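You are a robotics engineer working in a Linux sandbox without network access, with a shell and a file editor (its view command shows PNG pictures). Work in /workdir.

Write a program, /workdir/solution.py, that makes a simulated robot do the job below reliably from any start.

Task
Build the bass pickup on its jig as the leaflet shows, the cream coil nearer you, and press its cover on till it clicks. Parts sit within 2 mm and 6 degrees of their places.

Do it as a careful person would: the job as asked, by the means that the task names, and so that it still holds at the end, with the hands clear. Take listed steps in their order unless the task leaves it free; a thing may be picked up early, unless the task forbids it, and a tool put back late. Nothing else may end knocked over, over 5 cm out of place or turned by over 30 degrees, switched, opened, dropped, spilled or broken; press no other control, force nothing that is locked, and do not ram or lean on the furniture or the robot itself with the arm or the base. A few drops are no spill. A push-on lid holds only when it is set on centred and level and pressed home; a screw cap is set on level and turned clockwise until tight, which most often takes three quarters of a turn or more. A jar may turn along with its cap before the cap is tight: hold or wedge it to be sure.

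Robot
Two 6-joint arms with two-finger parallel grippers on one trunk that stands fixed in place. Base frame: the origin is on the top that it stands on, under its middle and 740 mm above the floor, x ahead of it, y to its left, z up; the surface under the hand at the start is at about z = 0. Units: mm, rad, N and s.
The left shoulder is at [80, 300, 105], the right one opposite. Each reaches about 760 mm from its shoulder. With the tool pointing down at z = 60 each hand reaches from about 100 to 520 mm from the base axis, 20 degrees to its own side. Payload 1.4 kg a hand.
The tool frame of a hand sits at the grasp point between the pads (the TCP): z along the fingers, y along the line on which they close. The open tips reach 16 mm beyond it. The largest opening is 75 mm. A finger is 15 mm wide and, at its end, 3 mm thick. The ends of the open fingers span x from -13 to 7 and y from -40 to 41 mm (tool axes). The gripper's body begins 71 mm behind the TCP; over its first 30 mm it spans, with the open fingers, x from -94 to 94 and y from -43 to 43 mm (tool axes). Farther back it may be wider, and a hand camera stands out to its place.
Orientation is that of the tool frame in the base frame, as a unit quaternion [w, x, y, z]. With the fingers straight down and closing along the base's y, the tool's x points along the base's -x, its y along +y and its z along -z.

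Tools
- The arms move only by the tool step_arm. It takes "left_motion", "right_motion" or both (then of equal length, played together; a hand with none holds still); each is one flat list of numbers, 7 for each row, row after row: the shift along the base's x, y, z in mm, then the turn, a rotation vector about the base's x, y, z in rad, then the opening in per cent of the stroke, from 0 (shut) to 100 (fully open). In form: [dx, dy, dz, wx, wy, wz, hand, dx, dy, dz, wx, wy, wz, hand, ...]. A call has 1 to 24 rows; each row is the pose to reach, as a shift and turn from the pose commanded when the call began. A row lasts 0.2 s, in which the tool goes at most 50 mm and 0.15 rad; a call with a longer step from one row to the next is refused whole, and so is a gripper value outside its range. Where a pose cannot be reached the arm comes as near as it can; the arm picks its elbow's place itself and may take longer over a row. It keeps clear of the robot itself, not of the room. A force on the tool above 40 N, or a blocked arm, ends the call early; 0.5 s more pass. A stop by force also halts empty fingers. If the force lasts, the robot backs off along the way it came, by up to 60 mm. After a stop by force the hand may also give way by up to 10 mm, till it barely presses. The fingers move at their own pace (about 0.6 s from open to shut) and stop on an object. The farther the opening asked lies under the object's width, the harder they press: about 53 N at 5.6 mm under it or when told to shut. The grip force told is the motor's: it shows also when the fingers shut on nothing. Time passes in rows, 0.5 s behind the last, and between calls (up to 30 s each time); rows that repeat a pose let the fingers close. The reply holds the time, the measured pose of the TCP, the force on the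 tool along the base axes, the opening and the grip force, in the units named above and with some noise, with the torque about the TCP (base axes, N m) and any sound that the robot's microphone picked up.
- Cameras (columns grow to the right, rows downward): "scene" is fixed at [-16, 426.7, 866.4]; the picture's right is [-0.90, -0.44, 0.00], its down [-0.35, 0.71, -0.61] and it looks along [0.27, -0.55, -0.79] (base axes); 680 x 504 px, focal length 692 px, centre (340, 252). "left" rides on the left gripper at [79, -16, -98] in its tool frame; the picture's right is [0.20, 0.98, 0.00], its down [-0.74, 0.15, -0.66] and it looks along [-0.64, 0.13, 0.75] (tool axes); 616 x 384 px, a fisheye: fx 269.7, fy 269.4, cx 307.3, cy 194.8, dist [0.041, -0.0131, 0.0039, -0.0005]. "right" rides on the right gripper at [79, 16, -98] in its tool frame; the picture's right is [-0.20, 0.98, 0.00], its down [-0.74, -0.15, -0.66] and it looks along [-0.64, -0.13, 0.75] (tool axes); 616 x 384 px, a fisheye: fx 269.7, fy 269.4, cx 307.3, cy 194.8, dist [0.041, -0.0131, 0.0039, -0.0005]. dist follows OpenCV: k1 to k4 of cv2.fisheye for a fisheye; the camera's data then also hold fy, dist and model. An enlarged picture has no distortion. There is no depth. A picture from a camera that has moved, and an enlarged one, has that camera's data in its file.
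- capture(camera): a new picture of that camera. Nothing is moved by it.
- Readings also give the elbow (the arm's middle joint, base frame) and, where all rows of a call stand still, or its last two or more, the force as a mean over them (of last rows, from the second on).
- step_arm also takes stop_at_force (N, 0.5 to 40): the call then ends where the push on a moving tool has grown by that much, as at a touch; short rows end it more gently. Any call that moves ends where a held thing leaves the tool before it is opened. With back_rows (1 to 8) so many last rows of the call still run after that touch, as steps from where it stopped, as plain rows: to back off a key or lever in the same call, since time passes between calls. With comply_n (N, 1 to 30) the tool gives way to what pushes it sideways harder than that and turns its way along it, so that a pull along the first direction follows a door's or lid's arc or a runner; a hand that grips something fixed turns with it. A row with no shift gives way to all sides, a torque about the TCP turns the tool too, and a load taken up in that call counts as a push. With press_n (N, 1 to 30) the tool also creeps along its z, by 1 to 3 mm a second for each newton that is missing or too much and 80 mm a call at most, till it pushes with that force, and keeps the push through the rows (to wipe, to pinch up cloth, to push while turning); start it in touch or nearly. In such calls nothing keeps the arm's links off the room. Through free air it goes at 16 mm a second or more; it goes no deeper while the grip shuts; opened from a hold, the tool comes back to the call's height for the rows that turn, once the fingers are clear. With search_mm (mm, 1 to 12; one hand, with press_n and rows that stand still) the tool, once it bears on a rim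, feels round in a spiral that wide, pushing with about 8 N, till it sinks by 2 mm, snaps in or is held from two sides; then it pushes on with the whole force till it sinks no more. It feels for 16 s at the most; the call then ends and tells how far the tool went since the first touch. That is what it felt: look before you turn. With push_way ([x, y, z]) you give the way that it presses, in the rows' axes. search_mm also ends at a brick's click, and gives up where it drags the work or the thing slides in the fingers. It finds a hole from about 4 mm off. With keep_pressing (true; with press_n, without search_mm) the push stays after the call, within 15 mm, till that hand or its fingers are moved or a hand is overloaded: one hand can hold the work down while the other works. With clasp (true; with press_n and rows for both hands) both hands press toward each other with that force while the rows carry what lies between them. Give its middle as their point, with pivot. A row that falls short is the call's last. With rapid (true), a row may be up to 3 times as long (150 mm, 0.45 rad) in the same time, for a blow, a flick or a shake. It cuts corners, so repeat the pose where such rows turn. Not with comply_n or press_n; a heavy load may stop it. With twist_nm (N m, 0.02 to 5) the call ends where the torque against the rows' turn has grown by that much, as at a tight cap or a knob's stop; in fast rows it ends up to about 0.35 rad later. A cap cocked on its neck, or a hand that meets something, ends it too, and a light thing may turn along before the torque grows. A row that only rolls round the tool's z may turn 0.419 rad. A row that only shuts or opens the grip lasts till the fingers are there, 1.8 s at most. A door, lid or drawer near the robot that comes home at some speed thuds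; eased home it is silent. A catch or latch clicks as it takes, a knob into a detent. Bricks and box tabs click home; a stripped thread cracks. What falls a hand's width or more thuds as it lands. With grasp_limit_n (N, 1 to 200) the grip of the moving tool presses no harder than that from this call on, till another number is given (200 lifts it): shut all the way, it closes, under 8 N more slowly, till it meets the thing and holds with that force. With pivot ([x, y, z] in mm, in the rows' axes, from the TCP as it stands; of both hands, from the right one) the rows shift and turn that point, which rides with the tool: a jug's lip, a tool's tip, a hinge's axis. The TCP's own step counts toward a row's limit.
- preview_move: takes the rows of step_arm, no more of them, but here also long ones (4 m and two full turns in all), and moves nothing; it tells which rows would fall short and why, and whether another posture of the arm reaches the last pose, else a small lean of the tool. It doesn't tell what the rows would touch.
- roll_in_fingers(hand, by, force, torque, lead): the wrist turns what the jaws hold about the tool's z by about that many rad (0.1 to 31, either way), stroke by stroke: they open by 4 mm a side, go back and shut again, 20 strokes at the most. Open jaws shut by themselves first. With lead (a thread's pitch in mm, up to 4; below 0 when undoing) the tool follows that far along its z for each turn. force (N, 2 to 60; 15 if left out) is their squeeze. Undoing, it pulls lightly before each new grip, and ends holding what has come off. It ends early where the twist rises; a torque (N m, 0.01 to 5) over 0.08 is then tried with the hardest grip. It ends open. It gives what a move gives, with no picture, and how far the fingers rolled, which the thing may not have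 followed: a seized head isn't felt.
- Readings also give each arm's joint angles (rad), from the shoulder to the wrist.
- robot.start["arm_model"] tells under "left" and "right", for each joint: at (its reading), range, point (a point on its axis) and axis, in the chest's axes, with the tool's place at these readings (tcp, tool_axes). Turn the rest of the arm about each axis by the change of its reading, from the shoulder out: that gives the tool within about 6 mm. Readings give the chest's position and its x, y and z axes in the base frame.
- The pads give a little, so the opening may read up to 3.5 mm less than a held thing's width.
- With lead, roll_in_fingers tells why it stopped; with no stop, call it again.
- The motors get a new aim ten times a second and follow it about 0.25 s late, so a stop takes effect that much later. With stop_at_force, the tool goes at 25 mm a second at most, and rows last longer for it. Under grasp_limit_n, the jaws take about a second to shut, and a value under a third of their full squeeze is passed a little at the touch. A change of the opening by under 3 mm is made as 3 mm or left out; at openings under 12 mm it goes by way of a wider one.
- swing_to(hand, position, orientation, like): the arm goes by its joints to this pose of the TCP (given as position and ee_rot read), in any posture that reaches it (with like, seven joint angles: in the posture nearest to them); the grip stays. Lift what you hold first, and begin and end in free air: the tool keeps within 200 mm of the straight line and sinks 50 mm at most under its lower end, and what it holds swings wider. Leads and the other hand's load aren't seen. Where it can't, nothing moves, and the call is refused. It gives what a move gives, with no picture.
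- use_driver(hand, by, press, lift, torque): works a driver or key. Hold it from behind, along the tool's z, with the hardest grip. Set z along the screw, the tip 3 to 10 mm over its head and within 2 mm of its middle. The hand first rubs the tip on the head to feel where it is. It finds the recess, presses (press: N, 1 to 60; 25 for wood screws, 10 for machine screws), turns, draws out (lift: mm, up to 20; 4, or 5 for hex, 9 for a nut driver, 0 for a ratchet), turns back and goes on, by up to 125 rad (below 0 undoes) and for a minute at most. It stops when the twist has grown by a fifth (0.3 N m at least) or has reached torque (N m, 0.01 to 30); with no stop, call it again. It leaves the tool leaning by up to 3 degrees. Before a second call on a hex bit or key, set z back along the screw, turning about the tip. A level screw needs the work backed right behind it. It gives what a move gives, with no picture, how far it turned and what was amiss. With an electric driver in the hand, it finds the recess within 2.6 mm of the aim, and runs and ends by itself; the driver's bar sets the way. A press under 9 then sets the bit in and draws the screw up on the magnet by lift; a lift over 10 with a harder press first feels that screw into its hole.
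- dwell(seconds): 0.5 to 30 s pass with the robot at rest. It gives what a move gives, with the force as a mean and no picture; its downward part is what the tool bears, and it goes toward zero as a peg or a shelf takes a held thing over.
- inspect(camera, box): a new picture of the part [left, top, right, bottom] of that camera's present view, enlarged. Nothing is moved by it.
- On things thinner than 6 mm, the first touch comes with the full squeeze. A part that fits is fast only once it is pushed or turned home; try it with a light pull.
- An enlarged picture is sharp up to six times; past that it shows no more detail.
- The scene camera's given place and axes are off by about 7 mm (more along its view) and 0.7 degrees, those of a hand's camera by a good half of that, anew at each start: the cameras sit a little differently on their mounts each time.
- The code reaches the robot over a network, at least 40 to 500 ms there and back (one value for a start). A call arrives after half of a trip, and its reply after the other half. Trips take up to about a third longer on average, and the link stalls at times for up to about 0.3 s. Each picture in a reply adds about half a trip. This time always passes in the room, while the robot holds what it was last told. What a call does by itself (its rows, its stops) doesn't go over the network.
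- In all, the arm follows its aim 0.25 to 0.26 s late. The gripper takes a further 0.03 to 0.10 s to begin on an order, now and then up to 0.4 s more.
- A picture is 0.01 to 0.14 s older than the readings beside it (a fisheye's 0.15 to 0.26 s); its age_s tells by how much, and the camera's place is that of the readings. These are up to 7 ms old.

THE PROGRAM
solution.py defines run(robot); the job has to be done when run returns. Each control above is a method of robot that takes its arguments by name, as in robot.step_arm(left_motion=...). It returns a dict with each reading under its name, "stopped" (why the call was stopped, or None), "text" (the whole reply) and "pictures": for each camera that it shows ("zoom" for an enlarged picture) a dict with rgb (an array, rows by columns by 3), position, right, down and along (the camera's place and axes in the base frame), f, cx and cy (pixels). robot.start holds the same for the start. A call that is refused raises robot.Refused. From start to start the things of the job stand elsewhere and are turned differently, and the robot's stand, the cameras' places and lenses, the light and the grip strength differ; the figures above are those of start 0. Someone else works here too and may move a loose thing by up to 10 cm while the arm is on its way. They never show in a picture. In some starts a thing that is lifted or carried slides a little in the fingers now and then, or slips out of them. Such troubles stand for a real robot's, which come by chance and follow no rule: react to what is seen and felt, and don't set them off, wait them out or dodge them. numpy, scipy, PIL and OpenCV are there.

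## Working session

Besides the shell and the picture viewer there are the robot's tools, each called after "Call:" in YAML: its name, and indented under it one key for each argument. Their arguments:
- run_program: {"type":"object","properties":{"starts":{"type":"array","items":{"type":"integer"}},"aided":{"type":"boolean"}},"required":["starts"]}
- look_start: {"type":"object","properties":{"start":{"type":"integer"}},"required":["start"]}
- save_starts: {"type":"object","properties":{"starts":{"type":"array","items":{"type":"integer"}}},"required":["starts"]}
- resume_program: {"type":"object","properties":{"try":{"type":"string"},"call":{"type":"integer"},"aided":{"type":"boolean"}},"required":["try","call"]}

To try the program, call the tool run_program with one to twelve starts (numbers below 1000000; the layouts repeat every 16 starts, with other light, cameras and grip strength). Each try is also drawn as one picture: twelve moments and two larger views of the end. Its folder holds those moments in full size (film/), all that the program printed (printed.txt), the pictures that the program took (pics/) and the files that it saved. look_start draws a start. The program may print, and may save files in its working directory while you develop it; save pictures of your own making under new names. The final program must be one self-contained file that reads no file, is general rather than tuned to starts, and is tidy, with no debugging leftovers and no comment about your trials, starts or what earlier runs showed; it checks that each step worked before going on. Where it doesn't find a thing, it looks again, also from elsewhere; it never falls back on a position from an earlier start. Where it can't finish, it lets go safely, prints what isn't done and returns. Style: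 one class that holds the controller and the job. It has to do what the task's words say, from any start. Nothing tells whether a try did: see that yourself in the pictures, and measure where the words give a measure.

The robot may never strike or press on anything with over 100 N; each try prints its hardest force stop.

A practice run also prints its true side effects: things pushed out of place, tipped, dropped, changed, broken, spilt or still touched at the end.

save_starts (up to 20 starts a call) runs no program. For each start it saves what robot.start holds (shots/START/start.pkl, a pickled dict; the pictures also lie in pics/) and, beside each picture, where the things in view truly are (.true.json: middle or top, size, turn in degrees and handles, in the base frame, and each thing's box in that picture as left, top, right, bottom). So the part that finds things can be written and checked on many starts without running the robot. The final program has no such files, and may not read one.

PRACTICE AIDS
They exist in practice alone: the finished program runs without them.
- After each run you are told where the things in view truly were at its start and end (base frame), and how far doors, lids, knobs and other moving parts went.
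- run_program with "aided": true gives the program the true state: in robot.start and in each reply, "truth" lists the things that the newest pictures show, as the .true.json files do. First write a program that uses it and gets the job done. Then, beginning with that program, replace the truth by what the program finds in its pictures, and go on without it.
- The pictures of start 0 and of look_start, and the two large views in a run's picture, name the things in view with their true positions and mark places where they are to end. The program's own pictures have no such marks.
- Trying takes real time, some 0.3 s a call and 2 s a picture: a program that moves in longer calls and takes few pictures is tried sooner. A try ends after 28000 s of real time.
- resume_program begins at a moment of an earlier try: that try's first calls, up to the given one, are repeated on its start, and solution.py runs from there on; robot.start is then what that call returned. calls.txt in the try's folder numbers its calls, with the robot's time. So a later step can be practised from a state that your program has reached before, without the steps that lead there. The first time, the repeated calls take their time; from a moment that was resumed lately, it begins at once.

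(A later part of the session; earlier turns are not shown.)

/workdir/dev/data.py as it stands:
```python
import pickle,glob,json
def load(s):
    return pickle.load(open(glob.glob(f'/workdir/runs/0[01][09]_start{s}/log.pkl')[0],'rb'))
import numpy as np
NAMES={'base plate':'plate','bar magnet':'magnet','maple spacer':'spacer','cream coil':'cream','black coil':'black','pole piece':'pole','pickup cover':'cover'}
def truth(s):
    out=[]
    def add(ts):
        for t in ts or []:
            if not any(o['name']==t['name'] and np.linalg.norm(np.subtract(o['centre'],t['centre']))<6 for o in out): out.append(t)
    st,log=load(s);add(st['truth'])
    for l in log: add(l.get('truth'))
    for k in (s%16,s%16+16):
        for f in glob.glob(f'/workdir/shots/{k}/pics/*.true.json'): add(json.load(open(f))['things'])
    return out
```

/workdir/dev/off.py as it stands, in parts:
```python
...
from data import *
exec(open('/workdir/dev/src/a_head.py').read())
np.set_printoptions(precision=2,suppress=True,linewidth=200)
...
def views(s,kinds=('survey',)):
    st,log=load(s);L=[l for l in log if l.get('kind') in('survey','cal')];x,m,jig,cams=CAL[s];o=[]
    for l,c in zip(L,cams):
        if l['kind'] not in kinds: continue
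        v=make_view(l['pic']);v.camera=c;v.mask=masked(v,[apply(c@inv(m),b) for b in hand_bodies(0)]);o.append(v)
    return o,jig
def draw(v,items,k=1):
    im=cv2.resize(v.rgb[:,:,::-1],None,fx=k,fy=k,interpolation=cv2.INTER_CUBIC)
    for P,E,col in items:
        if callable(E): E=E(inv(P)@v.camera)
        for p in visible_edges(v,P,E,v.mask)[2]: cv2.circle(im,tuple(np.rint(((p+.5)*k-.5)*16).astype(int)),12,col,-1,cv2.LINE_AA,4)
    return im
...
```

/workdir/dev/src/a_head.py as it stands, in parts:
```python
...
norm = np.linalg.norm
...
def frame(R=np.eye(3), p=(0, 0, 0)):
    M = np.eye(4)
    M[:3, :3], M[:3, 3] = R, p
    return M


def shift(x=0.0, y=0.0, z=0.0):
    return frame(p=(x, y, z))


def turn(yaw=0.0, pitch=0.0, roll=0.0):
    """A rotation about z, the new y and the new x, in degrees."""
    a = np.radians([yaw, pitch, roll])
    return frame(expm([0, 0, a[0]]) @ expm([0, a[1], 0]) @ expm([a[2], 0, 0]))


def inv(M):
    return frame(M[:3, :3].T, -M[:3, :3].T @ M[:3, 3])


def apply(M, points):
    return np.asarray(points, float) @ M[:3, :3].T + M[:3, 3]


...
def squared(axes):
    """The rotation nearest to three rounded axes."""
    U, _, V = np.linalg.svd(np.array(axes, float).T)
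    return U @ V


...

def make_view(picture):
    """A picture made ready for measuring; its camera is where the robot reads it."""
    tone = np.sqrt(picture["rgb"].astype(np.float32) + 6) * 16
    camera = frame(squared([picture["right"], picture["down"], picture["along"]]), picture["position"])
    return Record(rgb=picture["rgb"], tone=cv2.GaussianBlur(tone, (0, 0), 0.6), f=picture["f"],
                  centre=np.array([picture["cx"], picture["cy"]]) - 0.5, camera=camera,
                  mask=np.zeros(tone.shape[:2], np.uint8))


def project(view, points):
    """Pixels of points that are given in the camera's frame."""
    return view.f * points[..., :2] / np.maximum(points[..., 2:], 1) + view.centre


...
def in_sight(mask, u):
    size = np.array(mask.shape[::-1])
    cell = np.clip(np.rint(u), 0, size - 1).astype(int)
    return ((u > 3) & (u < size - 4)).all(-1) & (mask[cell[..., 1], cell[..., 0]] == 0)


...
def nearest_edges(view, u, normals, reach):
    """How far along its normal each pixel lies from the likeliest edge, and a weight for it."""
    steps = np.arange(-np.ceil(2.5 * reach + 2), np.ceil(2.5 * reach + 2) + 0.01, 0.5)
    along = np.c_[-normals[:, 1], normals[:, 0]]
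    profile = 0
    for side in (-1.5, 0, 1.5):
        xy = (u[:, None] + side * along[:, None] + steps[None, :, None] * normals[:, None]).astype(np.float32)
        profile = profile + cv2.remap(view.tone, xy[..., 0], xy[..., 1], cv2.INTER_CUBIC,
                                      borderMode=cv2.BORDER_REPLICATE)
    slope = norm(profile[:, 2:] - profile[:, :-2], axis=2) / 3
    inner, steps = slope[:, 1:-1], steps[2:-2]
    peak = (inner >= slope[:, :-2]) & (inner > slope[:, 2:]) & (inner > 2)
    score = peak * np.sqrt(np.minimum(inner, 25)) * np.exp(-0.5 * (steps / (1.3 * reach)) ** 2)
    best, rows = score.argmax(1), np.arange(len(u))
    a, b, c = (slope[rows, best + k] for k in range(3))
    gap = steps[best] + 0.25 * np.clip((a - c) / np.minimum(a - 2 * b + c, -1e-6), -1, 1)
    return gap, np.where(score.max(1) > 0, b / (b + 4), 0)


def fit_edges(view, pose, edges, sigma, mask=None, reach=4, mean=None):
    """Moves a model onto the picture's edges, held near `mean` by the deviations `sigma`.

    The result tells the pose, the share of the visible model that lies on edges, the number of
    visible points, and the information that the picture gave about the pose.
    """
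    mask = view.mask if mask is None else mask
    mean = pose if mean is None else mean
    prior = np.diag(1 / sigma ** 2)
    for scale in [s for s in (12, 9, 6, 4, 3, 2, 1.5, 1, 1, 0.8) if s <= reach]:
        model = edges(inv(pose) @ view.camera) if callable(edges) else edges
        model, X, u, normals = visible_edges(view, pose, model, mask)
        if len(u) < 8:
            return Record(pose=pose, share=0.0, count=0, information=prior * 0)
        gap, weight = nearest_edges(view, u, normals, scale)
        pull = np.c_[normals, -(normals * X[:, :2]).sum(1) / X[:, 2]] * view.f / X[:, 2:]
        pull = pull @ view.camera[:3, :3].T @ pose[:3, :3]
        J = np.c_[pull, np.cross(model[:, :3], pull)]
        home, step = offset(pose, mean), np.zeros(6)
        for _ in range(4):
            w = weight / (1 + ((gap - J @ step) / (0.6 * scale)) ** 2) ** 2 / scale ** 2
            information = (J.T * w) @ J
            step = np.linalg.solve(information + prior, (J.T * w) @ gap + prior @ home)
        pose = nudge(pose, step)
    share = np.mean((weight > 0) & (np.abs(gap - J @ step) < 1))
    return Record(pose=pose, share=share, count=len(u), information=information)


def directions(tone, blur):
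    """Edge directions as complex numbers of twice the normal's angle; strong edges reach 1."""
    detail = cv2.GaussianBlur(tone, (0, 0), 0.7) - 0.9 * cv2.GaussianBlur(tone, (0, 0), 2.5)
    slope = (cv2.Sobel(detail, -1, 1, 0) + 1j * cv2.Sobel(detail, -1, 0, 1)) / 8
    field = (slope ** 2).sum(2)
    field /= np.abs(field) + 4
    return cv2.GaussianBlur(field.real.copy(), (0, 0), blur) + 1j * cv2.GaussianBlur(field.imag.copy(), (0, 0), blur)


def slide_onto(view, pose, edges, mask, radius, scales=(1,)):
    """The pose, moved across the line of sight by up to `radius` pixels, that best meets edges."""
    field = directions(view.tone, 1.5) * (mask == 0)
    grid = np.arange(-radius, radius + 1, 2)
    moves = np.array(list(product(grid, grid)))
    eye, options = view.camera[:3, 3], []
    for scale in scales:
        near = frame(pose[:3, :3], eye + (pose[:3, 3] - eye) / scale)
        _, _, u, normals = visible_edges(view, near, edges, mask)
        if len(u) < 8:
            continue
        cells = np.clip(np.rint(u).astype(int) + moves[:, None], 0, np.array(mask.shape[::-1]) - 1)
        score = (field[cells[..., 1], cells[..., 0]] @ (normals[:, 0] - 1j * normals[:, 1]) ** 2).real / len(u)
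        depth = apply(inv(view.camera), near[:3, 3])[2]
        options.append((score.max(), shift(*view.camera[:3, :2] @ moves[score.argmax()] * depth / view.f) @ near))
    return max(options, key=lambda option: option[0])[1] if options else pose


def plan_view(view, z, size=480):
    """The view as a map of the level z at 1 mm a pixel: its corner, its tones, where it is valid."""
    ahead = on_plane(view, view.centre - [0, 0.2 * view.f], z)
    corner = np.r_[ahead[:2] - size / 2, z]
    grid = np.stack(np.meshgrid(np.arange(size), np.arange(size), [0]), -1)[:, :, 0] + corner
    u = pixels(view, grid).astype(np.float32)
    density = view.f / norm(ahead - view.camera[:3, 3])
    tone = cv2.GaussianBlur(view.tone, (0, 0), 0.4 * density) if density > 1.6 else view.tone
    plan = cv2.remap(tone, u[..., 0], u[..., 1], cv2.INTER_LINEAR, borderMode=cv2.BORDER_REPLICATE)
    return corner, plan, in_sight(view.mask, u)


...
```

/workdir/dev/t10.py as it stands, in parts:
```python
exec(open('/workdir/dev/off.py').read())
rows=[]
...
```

View /workdir/v/a.png

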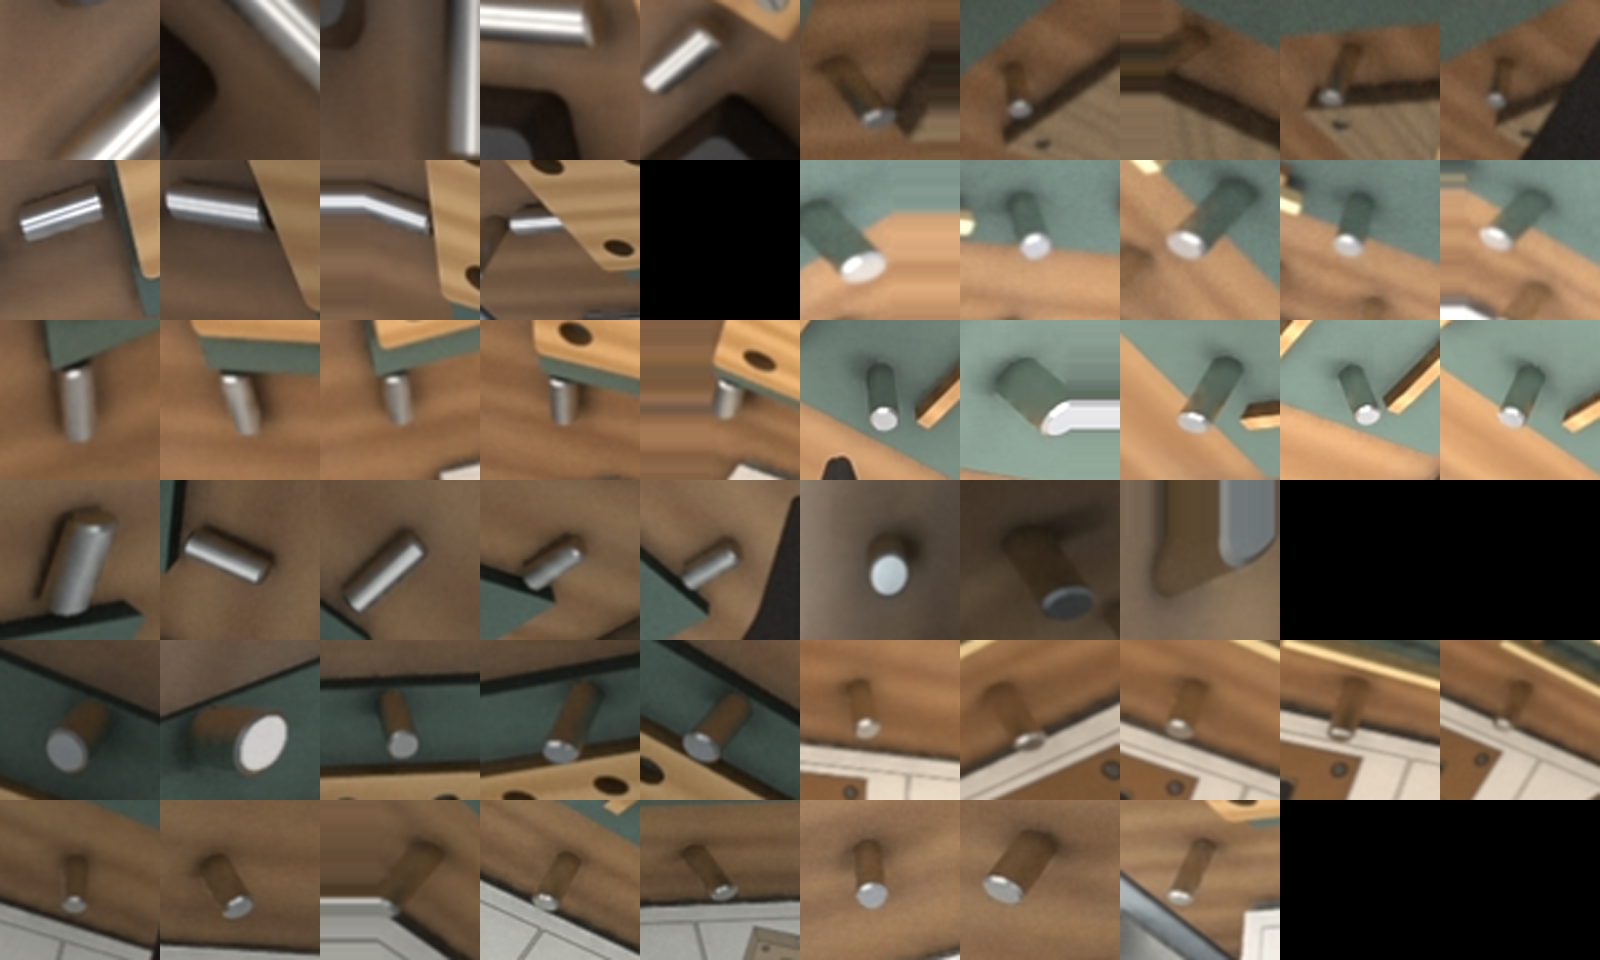

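```bash
cd /workdir; python3 - <<'E'
s=open('dev/src/a_head.py').read()
a=s.index('def make_view');b=s.index('def project')
s=s[:a]+'''def make_view(picture):
    """A picture made ready for measuring; its camera is where the robot reads it."""
    camera = frame(squared([picture["right"], picture["down"], picture["along"]]), picture["position"])
    return Record(rgb=cv2.GaussianBlur(picture["rgb"].astype(np.float32), (0, 0), 0.6), f=picture["f"],
                  centre=np.array([picture["cx"], picture["cy"]]) - 0.5, camera=camera,
                  mask=np.zeros(picture["rgb"].shape[:2], np.uint8))


'''+s[b:]
a=s.index('    profile = 0');b=s.index('def fit_edges')
s=s[:a]+'''    profile = 0
    for side in (-1.5, 0, 1.5):
        xy = (u[:, None] + side * along[:, None] + steps[None, :, None] * normals[:, None]).astype(np.float32)
        profile = profile + cv2.remap(view.rgb, xy[..., 0], xy[..., 1], cv2.INTER_CUBIC,
                                      borderMode=cv2.BORDER_REPLICATE) / 3
    slope = norm(profile[:, 2:] - profile[:, :-2], axis=2)
    contrast = slope[:, 1:-1] * 8 / np.sqrt(np.maximum(profile[:, 2:-2].mean(2), 0) + 6)
    peak = (slope[:, 1:-1] >= slope[:, :-2]) & (slope[:, 1:-1] > slope[:, 2:]) & (contrast > 2)
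    steps = steps[2:-2]
    score = peak * np.sqrt(np.minimum(contrast, 25)) * np.exp(-0.5 * (steps / (1.3 * reach)) ** 2)
    best, rows = score.argmax(1), np.arange(len(u))
    a, b, c = (slope[rows, best + k] for k in range(3))
    gap = steps[best] + 0.25 * np.clip((a - c) / np.minimum(a - 2 * b + c, -1e-6), -1, 1)
    return gap, peak[rows, best] * contrast[rows, best] / (contrast[rows, best] + 4)


'''+s[b:]
s=s.replace("share = np.mean((weight > 0) & (np.abs(gap - J @ step) < 1))","share = np.average((weight > 0) & (np.abs(gap - J @ step) < 1), weights=1 - 0.75 * model[:, 9])")
s=s.replace('''def directions(tone, blur):
    """Edge directions as complex numbers of twice the normal's angle; strong edges reach 1."""
''','''def directions(rgb, blur):
    """Edge directions as complex numbers of twice the normal's angle; strong edges reach 1."""
    tone = np.sqrt(rgb + 6) * 16
''').replace("directions(view.tone","directions(view.rgb").replace("tone = cv2.GaussianBlur(view.tone, (0, 0), 0.4 * density) if density > 1.6 else view.tone","rgb = cv2.GaussianBlur(view.rgb, (0, 0), 0.4 * density) if density > 1.6 else view.rgb").replace("plan = cv2.remap(tone,","plan = cv2.remap(rgb,")
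open('dev/src/a_head.py','w').write(s)
s=open('dev/off.py').read().replace("cv2.resize(v.rgb[:,:,::-1],","cv2.resize(v.rgb[:,:,::-1].astype(np.uint8),");open('dev/off.py','w').write(s)
E
cat > dev/t11.py <<'E'
exec(open('/workdir/dev/off.py').read())
LO=np.array([-70,-480]);N=(640,670)
def steel_map(V,z):
    g=np.stack(np.meshgrid(np.arange(N[0])+LO[0],np.arange(N[1])+LO[1],[z]),-1)[:,:,0].astype(np.float32);tot=np.zeros(g.shape[:2]);W=tot+1e-3
    for v in V:
        X=apply(inv(v.camera),g);u=project(v,X).astype(np.float32);c=(v.camera[2,3]-z)/norm(X,axis=2)
        w=cv2.GaussianBlur(cv2.erode(in_sight(v.mask,u).astype(np.float32),np.ones((9,9))),(0,0),2)*c**5
        st=np.sqrt(np.clip((1.5*v.rgb.min(2)-.5*v.rgb.max(2))/LV,0,2.2))
        tot+=w*cv2.remap(st,u[...,0],u[...,1],cv2.INTER_LINEAR);W+=w
    return (tot/W).astype(np.float32),W
def blob(S,yaw,half):
    k=np.arange(-22,23);x,y=np.meshgrid(k,k);c,s=np.cos(yaw),np.sin(yaw);a,b=x*c+y*s,y*c-x*s
    d=np.hypot(np.maximum(np.abs(a)-half,0),b);f=lambda m:cv2.filter2D(S,-1,(m/m.sum()).astype(np.float32))
    ringm=(d>6.5)&(d<9.5);sec=[ringm&m for m in ((a>half)&(a-half>np.abs(b)),(a<-half)&(-a-half>np.abs(b)),b>=np.abs(a)-half,-b>=np.abs(a)-half)]
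    o=np.array([f(m) for m in sec]);inner=np.minimum(f((d<3.2)&(a>=0)),f((d<3.2)&(a<=0)))
    return inner-.5*o.max(0)-.5*o.mean(0)
for s in range(32,48):
    t=time.time();V,jig=views(s);LV=np.median([np.median(v.rgb.mean(2)[v.mask==0]) for v in V]);R=[]
    for z in (24,32,7,15):
        S,W=steel_map(V,z)
        R.append((blob(S,0,0) if z>20 else np.max([blob(S,a,7.5) for a in np.arange(0,3.1,np.pi/8)],0))*np.minimum(W/.1,1))
    R=np.array(R);B=R.max(0);K=R.argmax(0);T=np.array([o['centre'] for o in TR[s] if o['name']=='pole piece']);o=[];got=0
    oth=[(shift(*q['centre'])@turn(q['yaw']),np.array(q['size'][:2])/2+8) for q in TR[s] if NAMES.get(q['name'],'pole')!='pole']+[(jig,[76,46])]
    for i in range(40):
        r,c=np.unravel_index(B.argmax(),B.shape);p=np.r_[LO+[c,r],0];b=B[r,c];cv2.circle(B,(int(c),int(r)),16,-1,-1)
        d=norm(T[:,:2]-p[:2],axis=1);z=(24,32,7,15)[K[r,c]]
        if b<.08: break
        if d.min()<(26 if s in(38,40,32) else 16): tz=T[d.argmin(),2];o.append('%.2f'%b+('' if abs(z-(tz+12 if tz>6 else 7))<2 else '!%d'%z));got+=1
        elif not any((np.abs(apply(inv(P),p)[:2])<h).all() for P,h in oth) and len(o)<12: o.append('[%.2f %d,%d,%d]'%(b,*p[:2],z))
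    print(s%16,got,*o)
print(time.time()-t)
E
python3 dev/t11.py
```

```text
0 8 0.64 0.63 0.48 0.47 0.44 0.40 0.38!24 [0.36 32,-28,32] [0.35 47,-3,32] [0.35 47,21,32] [0.35 527,-248,32] [0.34 526,-219,32] 0.28
1 8 0.59 0.58 0.52 0.46 0.46 0.45 0.44 [0.43 260,-453,32] [0.39 187,-416,7] [0.37 16,-30,32] 0.36 [0.35 569,-293,32]
2 8 0.74 0.67 0.63 0.63 0.46 0.44 0.43 [0.42 265,-451,32] [0.39 193,-413,7] [0.39 12,-32,32] [0.35 259,-467,7] [0.31 550,-224,32] 0.28
3 9 0.69 0.68 0.58 0.52 0.49 0.43!24 [0.33 14,-27,32] [0.32 194,-408,32] [0.32 136,-358,24] [0.32 136,-384,15] [0.31 191,-424,7] [0.30 564,-446,15] 0.29 0.27!24 0.22
4 8 0.73 0.67 0.66 0.66 0.53 0.46 0.39 [0.37 142,-406,15] [0.36 14,-30,32] 0.33 [0.32 142,-359,32] [0.32 203,-436,24]
5 8 0.68 0.63 0.62 0.57 0.56 0.51 0.50 [0.39 258,-472,32] [0.37 155,-411,15] [0.35 20,43,24] 0.34!24 [0.32 560,-281,32]
6 7 0.72 0.59 0.57 0.56 0.54 0.45 0.44 [0.39 17,-17,24] [0.37 175,-412,7] [0.31 43,33,32] [0.29 167,-393,32] [0.29 30,44,7]
7 8 0.65 0.64 0.58 0.53 0.49!24 0.47!24 [0.43 536,-290,32] [0.40 536,-260,32] 0.38 [0.37 535,-306,32] [0.37 423,-331,32] [0.37 140,-416,7] 0.36!24
8 8 0.80 0.59 0.59 [0.47 287,1,15] 0.40 [0.39 209,-421,7] 0.38 0.37 [0.36 38,-34,32] [0.34 274,-478,15] 0.32 [0.31 546,-293,7] 0.27
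9 7 0.74 0.73 0.68 0.61 0.58 0.55 [0.36 211,-438,7] [0.35 23,-20,24] [0.32 141,-354,24] [0.32 37,34,32] [0.32 208,-422,32] 0.32
10 8 0.72 0.65 0.55 0.46 0.45 0.45 [0.44 258,-468,32] [0.43 167,-414,7] 0.36 [0.34 161,-396,32] [0.34 569,-266,32] [0.33 34,-4,32] 0.28
11 10 0.74 0.68 0.59 0.56 0.56 0.53 0.51!24 0.51 [0.37 227,-437,32] [0.35 242,-456,15] [0.35 16,-25,32] [0.34 561,-295,32] 0.22!7 0.22!7
12 8 0.72 0.70 0.58 0.57 0.54 0.50 [0.42 220,-424,24] [0.39 528,-202,32] [0.38 528,-173,32] [0.37 17,-24,24] [0.36 36,13,15] 0.34 0.30
13 8 0.44 0.42!24 0.40 0.39 [0.38 146,-412,15] 0.38!24 [0.34 569,-254,32] [0.33 569,-298,32] [0.32 24,-23,32] [0.30 137,-398,32] [0.29 568,-270,32] 0.28 0.26 0.25
14 8 0.57 0.53 0.51 0.45 0.42 0.40 0.39 [0.37 179,-415,7] [0.35 32,8,24] [0.34 10,-33,32] [0.34 520,-257,32] [0.34 519,-228,32] 0.33
15 7 0.64 0.56 0.54 0.42!24 0.41 0.40!24 [0.39 459,-287,32] [0.37 459,-258,32] [0.36 396,-253,32] 0.35 [0.33 155,-418,7] [0.32 489,-283,24]
4.622767925262451
```

```bash
cd /workdir; ls; ls dev dev/src; wc -l dev/*.py dev/src/*
```

```text
dev
pics
runs
shots
solution.py
start0
v
dev:
__pycache__
bundle.py
cal1.pkl
cal1.py
cal17.pkl
cal2.py
cal3.py
cal4.pkl
data.py
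f1.py
f2.pkl
f2.py
fr.py
fr2.py
fr3.py
fr4.py
fr5.py
kin.py
m1.py
m2.pkl
m2.py
m3.py
off.py
parts.py
plot.py
s1.py
s2.py
s3.py
s4.py
src
survey_script.py
t1.py
t10.py
t11.py
t2.pkl
t2.py
t3.py
t4.pkl
t4.py
t5.py
t6.pkl
t6.py
t7.py
t8.py
t9.py
truth.pkl
vis.py

dev/src:
a_head.py
   22 dev/bundle.py
   17 dev/cal1.py
   14 dev/cal2.py
   30 dev/cal3.py
   15 dev/data.py
   24 dev/f1.py
   47 dev/f2.py
   12 dev/fr.py
   14 dev/fr2.py
   13 dev/fr3.py
   24 dev/fr4.py
    9 dev/fr5.py
   74 dev/kin.py
   10 dev/m1.py
   16 dev/m2.py
   19 dev/m3.py
   30 dev/off.py
   16 dev/parts.py
   12 dev/plot.py
    6 dev/s1.py
    8 dev/s2.py
   18 dev/s3.py
    3 dev/s4.py
   18 dev/survey_script.py
   13 dev/t1.py
    9 dev/t10.py
   31 dev/t11.py
   33 dev/t2.py
   53 dev/t3.py
   51 dev/t4.py
    9 dev/t5.py
   19 dev/t6.py
   10 dev/t7.py
    8 dev/t8.py
   31 dev/t9.py
   99 dev/vis.py
  334 dev/src/a_head.py
 1171 total
```

```bash
cd /workdir; cat dev/src/a_head.py
```

```text
"""Builds the bass pickup on its jig with the right arm, guided by the hand camera.

Lengths are in mm and poses are 4 x 4 matrices. A part's frame lies in the middle of its
underside with x along it. The hand frame has the tool's axes and lies at the fingers' end.
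"""
from itertools import product
from types import SimpleNamespace as Record

import cv2
import numpy as np
from scipy import fft
from scipy.optimize import least_squares

cv2.setNumThreads(1)
norm = np.linalg.norm


# ---------------------------------------------------------------------------- geometry

def expm(vector):
    return cv2.Rodrigues(np.asarray(vector, float))[0]


def logm(R):
    sine = np.array([R[2, 1] - R[1, 2], R[0, 2] - R[2, 0], R[1, 0] - R[0, 1]]) / 2
    angle = np.arctan2(norm(sine), (np.trace(R) - 1) / 2)
    if angle > 3.1:
        return cv2.Rodrigues(np.ascontiguousarray(R))[0].ravel()
    return sine / np.sinc(angle / np.pi)


def frame(R=np.eye(3), p=(0, 0, 0)):
    M = np.eye(4)
    M[:3, :3], M[:3, 3] = R, p
    return M


def shift(x=0.0, y=0.0, z=0.0):
    return frame(p=(x, y, z))


def turn(yaw=0.0, pitch=0.0, roll=0.0):
    """A rotation about z, the new y and the new x, in degrees."""
    a = np.radians([yaw, pitch, roll])
    return frame(expm([0, 0, a[0]]) @ expm([0, a[1], 0]) @ expm([a[2], 0, 0]))


def inv(M):
    return frame(M[:3, :3].T, -M[:3, :3].T @ M[:3, 3])


def apply(M, points):
    return np.asarray(points, float) @ M[:3, :3].T + M[:3, 3]


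def nudge(M, d):
    """M moved by a shift and a rotation vector in its own axes."""
    return M @ frame(expm(d[3:]), d[:3])


def offset(A, B):
    """The nudge that takes A to B."""
    D = inv(A) @ B
    return np.r_[D[:3, 3], logm(D[:3, :3])]


def squared(axes):
    """The rotation nearest to three rounded axes."""
    U, _, V = np.linalg.svd(np.array(axes, float).T)
    return U @ V


def heading(M):
    return np.degrees(np.arctan2(M[1, 0], M[0, 0]))


def lean(M):
    return np.degrees(np.arccos(np.clip(M[2, 2], -1, 1)))


def spread(xy, z, tilt, yaw):
    """Standard deviations of a pose from mm and degrees."""
    return np.r_[xy, xy, z, np.radians([tilt, tilt, yaw])]


def corners(x, y, low, high):
    return np.array(list(product((-x, x), (-y, y), (low, high))), float)


# ------------------------------------------------------------------------- edge models
# A row holds a point, the edge's direction, the normal of the wall at it, and its kind.

TOP, FOOT = 0, 1


def outline(points, normals, z, kind):
    zero = np.zeros(len(points))
    return np.c_[points, zero + z, -normals[:, 1], normals[:, 0], zero, normals, zero, zero + kind]


def ring(x, y, radius, z, count, kind=TOP):
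    a = (np.arange(count) + 0.5) * 2 * np.pi / count
    normals = np.c_[np.cos(a), np.sin(a)]
    return outline(normals * radius + [x, y], normals, z, kind)


def line(a, b, z, count, kind=TOP):
    along = np.subtract(b, a)
    points = a + np.outer((np.arange(count) + 0.5) / count, along)
    return outline(points, np.tile([along[1], -along[0]], (count, 1)) / norm(along), z, kind)


def rounded(x, y, radius, z, counts, kind=TOP):
    """A rectangle with round corners; counts are for a long side, a short side and a corner."""
    arcs = ring(0, 0, radius, z, 4 * counts[2], kind) if counts[2] else np.zeros((0, 10))
    arcs[:, :2] += np.sign(arcs[:, :2]) * [x - radius, y - radius]
    rows = [arcs]
    for s in (1, -1):
        rows.append(line((s * (radius - x), -s * y), (s * (x - radius), -s * y), z, counts[0], kind))
        if counts[1]:
            rows.append(line((s * x, s * (radius - y)), (s * x, s * (y - radius)), z, counts[1], kind))
    return np.vstack(rows)


def strut(a, b, count):
    """An edge of any direction."""
    along = np.subtract(b, a)
    points = a + np.outer(np.linspace(0.1, 0.9, count), along)
    return np.c_[points, np.tile(along / norm(along), (count, 1)), np.zeros((count, 4))]


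def jig_edges():
    screws = [ring(x, y, 3.97, 16.9, 16) for x in (-66, 66) for y in (-36, 36)]
    return np.vstack([rounded(74.75, 44.75, 4, 16, (36, 22, 0))] + screws)


def plate_edges(t=2.35):
    rows = [rounded(49, 27, 3, t, (30, 0, 2))]
    for s in (1, -1):
        for a, b, count in (((49, -24), (49, -7.5), 6), ((49, 7.5), (49, 24), 6), ((49.5, -7), (58, -7), 4),
                            ((58, 7), (49.5, 7), 4), ((62, -3), (62, 3), 3)):
            rows.append(line(s * np.array(a), s * np.array(b), t, count))
    ears = rounded(62, 7, 4, t, (1, 0, 3))[:12]
    top = np.vstack(rows + [ears])
    foot = top.copy()
    foot[:, 2], foot[:, 9] = 0, FOOT
    return np.vstack([top, foot, ring(-56, 0, 2.4, t, 14), ring(56, 0, 2.4, t, 14)])


def coil_edges():
    rims = [rounded(44, 11, 11, z, (24, 0, 6), kind) for z, kind in ((13, TOP), (11.5, FOOT), (0, FOOT))]
    return np.vstack(rims + [ring(x, 0, 5, 13, 20) for x in POLE_PLACES]
                     + [ring(x, 0, 1.8, 13, 12) for x in (-39.15, 39.15)])


def cover_edges():
    rims = [rounded(48, 26, 4, z, (30, 16, 3), kind) for z, kind in ((22, TOP), (0, FOOT))]
    return np.vstack(rims + [ring(x, y, 5.62, 22, 16) for x in POLE_PLACES for y in (-ROW, ROW)])


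def bar_edges(half_width):
    ends = round(half_width) + 2
    return np.vstack([rounded(34, half_width, 0.4, z, (24, ends, 0), kind) for z, kind in ((6, TOP), (0, FOOT))])


POLE_PLACES = (-28.5, -9.5, 9.5, 28.5)
ROW = 11.5


# ------------------------------------------------------------------------------ vision

def make_view(picture):
    """A picture made ready for measuring; its camera is where the robot reads it."""
    camera = frame(squared([picture["right"], picture["down"], picture["along"]]), picture["position"])
    return Record(rgb=cv2.GaussianBlur(picture["rgb"].astype(np.float32), (0, 0), 0.6), f=picture["f"],
                  centre=np.array([picture["cx"], picture["cy"]]) - 0.5, camera=camera,
                  mask=np.zeros(picture["rgb"].shape[:2], np.uint8))


def project(view, points):
    """Pixels of points that are given in the camera's frame."""
    return view.f * points[..., :2] / np.maximum(points[..., 2:], 1) + view.centre


def pixels(view, points):
    return project(view, apply(inv(view.camera), points))


def on_plane(view, pixel, z):
    ray = np.r_[(pixel - view.centre) / view.f, 1] @ view.camera[:3, :3].T
    return view.camera[:3, 3] + ray * (z - view.camera[2, 3]) / min(ray[2], -0.05)


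def masked(view, bodies, margin=3):
    """The view's mask with the outlines of these convex bodies added."""
    mask = view.mask.copy()
    for body in bodies:
        hull = cv2.convexHull(np.rint(np.clip(pixels(view, body), -3000, 3000)).astype(np.int32))
        cv2.fillConvexPoly(mask, hull, 1)
        cv2.polylines(mask, [hull], True, 1, 2 * margin)
    return mask


def in_sight(mask, u):
    size = np.array(mask.shape[::-1])
    cell = np.clip(np.rint(u), 0, size - 1).astype(int)
    return ((u > 3) & (u < size - 4)).all(-1) & (mask[cell[..., 1], cell[..., 0]] == 0)


def visible_edges(view, pose, edges, mask):
    """The model's points that the camera sees: rows, camera coordinates, pixels, image normals."""
    seen = inv(view.camera) @ pose
    X = apply(seen, edges[:, :3])
    u = project(view, X)
    along = project(view, X + 0.05 * edges[:, 3:6] @ seen[:3, :3].T) - u
    along /= norm(along, axis=1, keepdims=True) + 1e-12
    eye = inv(seen)[:3, 3] - edges[:, :3]
    facing = (eye * edges[:, 6:9]).sum(1) / norm(eye, axis=1)
    ok = in_sight(mask, u) & ((edges[:, 9] == TOP) | (facing > 0.15))
    return edges[ok], X[ok], u[ok], np.c_[along[:, 1], -along[:, 0]][ok]


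def nearest_edges(view, u, normals, reach):
    """How far along its normal each pixel lies from the likeliest edge, and a weight for it."""
    steps = np.arange(-np.ceil(2.5 * reach + 2), np.ceil(2.5 * reach + 2) + 0.01, 0.5)
    along = np.c_[-normals[:, 1], normals[:, 0]]
    profile = 0
    for side in (-1.5, 0, 1.5):
        xy = (u[:, None] + side * along[:, None] + steps[None, :, None] * normals[:, None]).astype(np.float32)
        profile = profile + cv2.remap(view.rgb, xy[..., 0], xy[..., 1], cv2.INTER_CUBIC,
                                      borderMode=cv2.BORDER_REPLICATE) / 3
    slope = norm(profile[:, 2:] - profile[:, :-2], axis=2)
    contrast = slope[:, 1:-1] * 8 / np.sqrt(np.maximum(profile[:, 2:-2].mean(2), 0) + 6)
    peak = (slope[:, 1:-1] >= slope[:, :-2]) & (slope[:, 1:-1] > slope[:, 2:]) & (contrast > 2)
    steps = steps[2:-2]
    score = peak * np.sqrt(np.minimum(contrast, 25)) * np.exp(-0.5 * (steps / (1.3 * reach)) ** 2)
    best, rows = score.argmax(1), np.arange(len(u))
    a, b, c = (slope[rows, best + k] for k in range(3))
    gap = steps[best] + 0.25 * np.clip((a - c) / np.minimum(a - 2 * b + c, -1e-6), -1, 1)
    return gap, peak[rows, best] * contrast[rows, best] / (contrast[rows, best] + 4)


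def fit_edges(view, pose, edges, sigma, mask=None, reach=4, mean=None):
    """Moves a model onto the picture's edges, held near `mean` by the deviations `sigma`.

    The result tells the pose, the share of the visible model that lies on edges, the number of
    visible points, and the information that the picture gave about the pose.
    """
    mask = view.mask if mask is None else mask
    mean = pose if mean is None else mean
    prior = np.diag(1 / sigma ** 2)
    for scale in [s for s in (12, 9, 6, 4, 3, 2, 1.5, 1, 1, 0.8) if s <= reach]:
        model = edges(inv(pose) @ view.camera) if callable(edges) else edges
        model, X, u, normals = visible_edges(view, pose, model, mask)
        if len(u) < 8:
            return Record(pose=pose, share=0.0, count=0, information=prior * 0)
        gap, weight = nearest_edges(view, u, normals, scale)
        pull = np.c_[normals, -(normals * X[:, :2]).sum(1) / X[:, 2]] * view.f / X[:, 2:]
        pull = pull @ view.camera[:3, :3].T @ pose[:3, :3]
        J = np.c_[pull, np.cross(model[:, :3], pull)]
        home, step = offset(pose, mean), np.zeros(6)
        for _ in range(4):
            w = weight / (1 + ((gap - J @ step) / (0.6 * scale)) ** 2) ** 2 / scale ** 2
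            information = (J.T * w) @ J
            step = np.linalg.solve(information + prior, (J.T * w) @ gap + prior @ home)
        pose = nudge(pose, step)
    share = np.average((weight > 0) & (np.abs(gap - J @ step) < 1), weights=1 - 0.75 * model[:, 9])
    return Record(pose=pose, share=share, count=len(u), information=information)


def directions(rgb, blur):
    """Edge directions as complex numbers of twice the normal's angle; strong edges reach 1."""
    tone = np.sqrt(rgb + 6) * 16
    detail = cv2.GaussianBlur(tone, (0, 0), 0.7) - 0.9 * cv2.GaussianBlur(tone, (0, 0), 2.5)
    slope = (cv2.Sobel(detail, -1, 1, 0) + 1j * cv2.Sobel(detail, -1, 0, 1)) / 8
    field = (slope ** 2).sum(2)
    field /= np.abs(field) + 4
    return cv2.GaussianBlur(field.real.copy(), (0, 0), blur) + 1j * cv2.GaussianBlur(field.imag.copy(), (0, 0), blur)


def slide_onto(view, pose, edges, mask, radius, scales=(1,)):
    """The pose, moved across the line of sight by up to `radius` pixels, that best meets edges."""
    field = directions(view.rgb, 1.5) * (mask == 0)
    grid = np.arange(-radius, radius + 1, 2)
    moves = np.array(list(product(grid, grid)))
    eye, options = view.camera[:3, 3], []
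    for scale in scales:
        near = frame(pose[:3, :3], eye + (pose[:3, 3] - eye) / scale)
        _, _, u, normals = visible_edges(view, near, edges, mask)
        if len(u) < 8:
            continue
        cells = np.clip(np.rint(u).astype(int) + moves[:, None], 0, np.array(mask.shape[::-1]) - 1)
        score = (field[cells[..., 1], cells[..., 0]] @ (normals[:, 0] - 1j * normals[:, 1]) ** 2).real / len(u)
        depth = apply(inv(view.camera), near[:3, 3])[2]
        options.append((score.max(), shift(*view.camera[:3, :2] @ moves[score.argmax()] * depth / view.f) @ near))
    return max(options, key=lambda option: option[0])[1] if options else pose


def plan_view(view, z, size=480):
    """The view as a map of the level z at 1 mm a pixel: its corner, its tones, where it is valid."""
    ahead = on_plane(view, view.centre - [0, 0.2 * view.f], z)
    corner = np.r_[ahead[:2] - size / 2, z]
    grid = np.stack(np.meshgrid(np.arange(size), np.arange(size), [0]), -1)[:, :, 0] + corner
    u = pixels(view, grid).astype(np.float32)
    density = view.f / norm(ahead - view.camera[:3, 3])
    rgb = cv2.GaussianBlur(view.rgb, (0, 0), 0.4 * density) if density > 1.6 else view.rgb
    plan = cv2.remap(rgb, u[..., 0], u[..., 1], cv2.INTER_LINEAR, borderMode=cv2.BORDER_REPLICATE)
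    return corner, plan, in_sight(view.mask, u)


def match_outline(view, edges, z, count=3, scales=(1,)):
    """The best level poses, with their scores, of a part whose top edges lie near the level z."""
    top = edges[edges[:, 9] == TOP]
    corner, plan, valid = plan_view(view, z)
    spectrum = fft.fft2(directions(plan, 1.6) * valid)
    best, choice = np.zeros(valid.shape), np.zeros(valid.shape, int)
    trials = list(product(range(0, 180, 5), scales))
    for k, (yaw, scale) in enumerate(trials):
        spin = np.exp(1j * np.radians(yaw))
        points = (top[:, 0] + 1j * top[:, 1]) * spin * scale
        stencil = np.zeros(valid.shape, np.complex64)
        np.add.at(stencil, (np.rint(points.imag).astype(int), np.rint(points.real).astype(int)),
                  ((top[:, 6] + 1j * top[:, 7]) * spin) ** 2 / len(top))
        score = fft.ifft2(spectrum * fft.fft2(stencil).conj()).real
        choice[score > best] = k
        best = np.maximum(best, score)
    found, eye = [], view.camera[:3, 3]
    for _ in range(count):
        row, column = np.unravel_index(best.argmax(), best.shape)
        yaw, scale = trials[choice[row, column]]
        middle = eye + (corner + [column, row, 0] - eye) / scale
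        found.append((best[row, column], shift(*middle) @ turn(yaw) @ shift(z=-np.median(top[:, 2]))))
        cv2.circle(best, (int(column), int(row)), 14, 0, -1)
    return found
```

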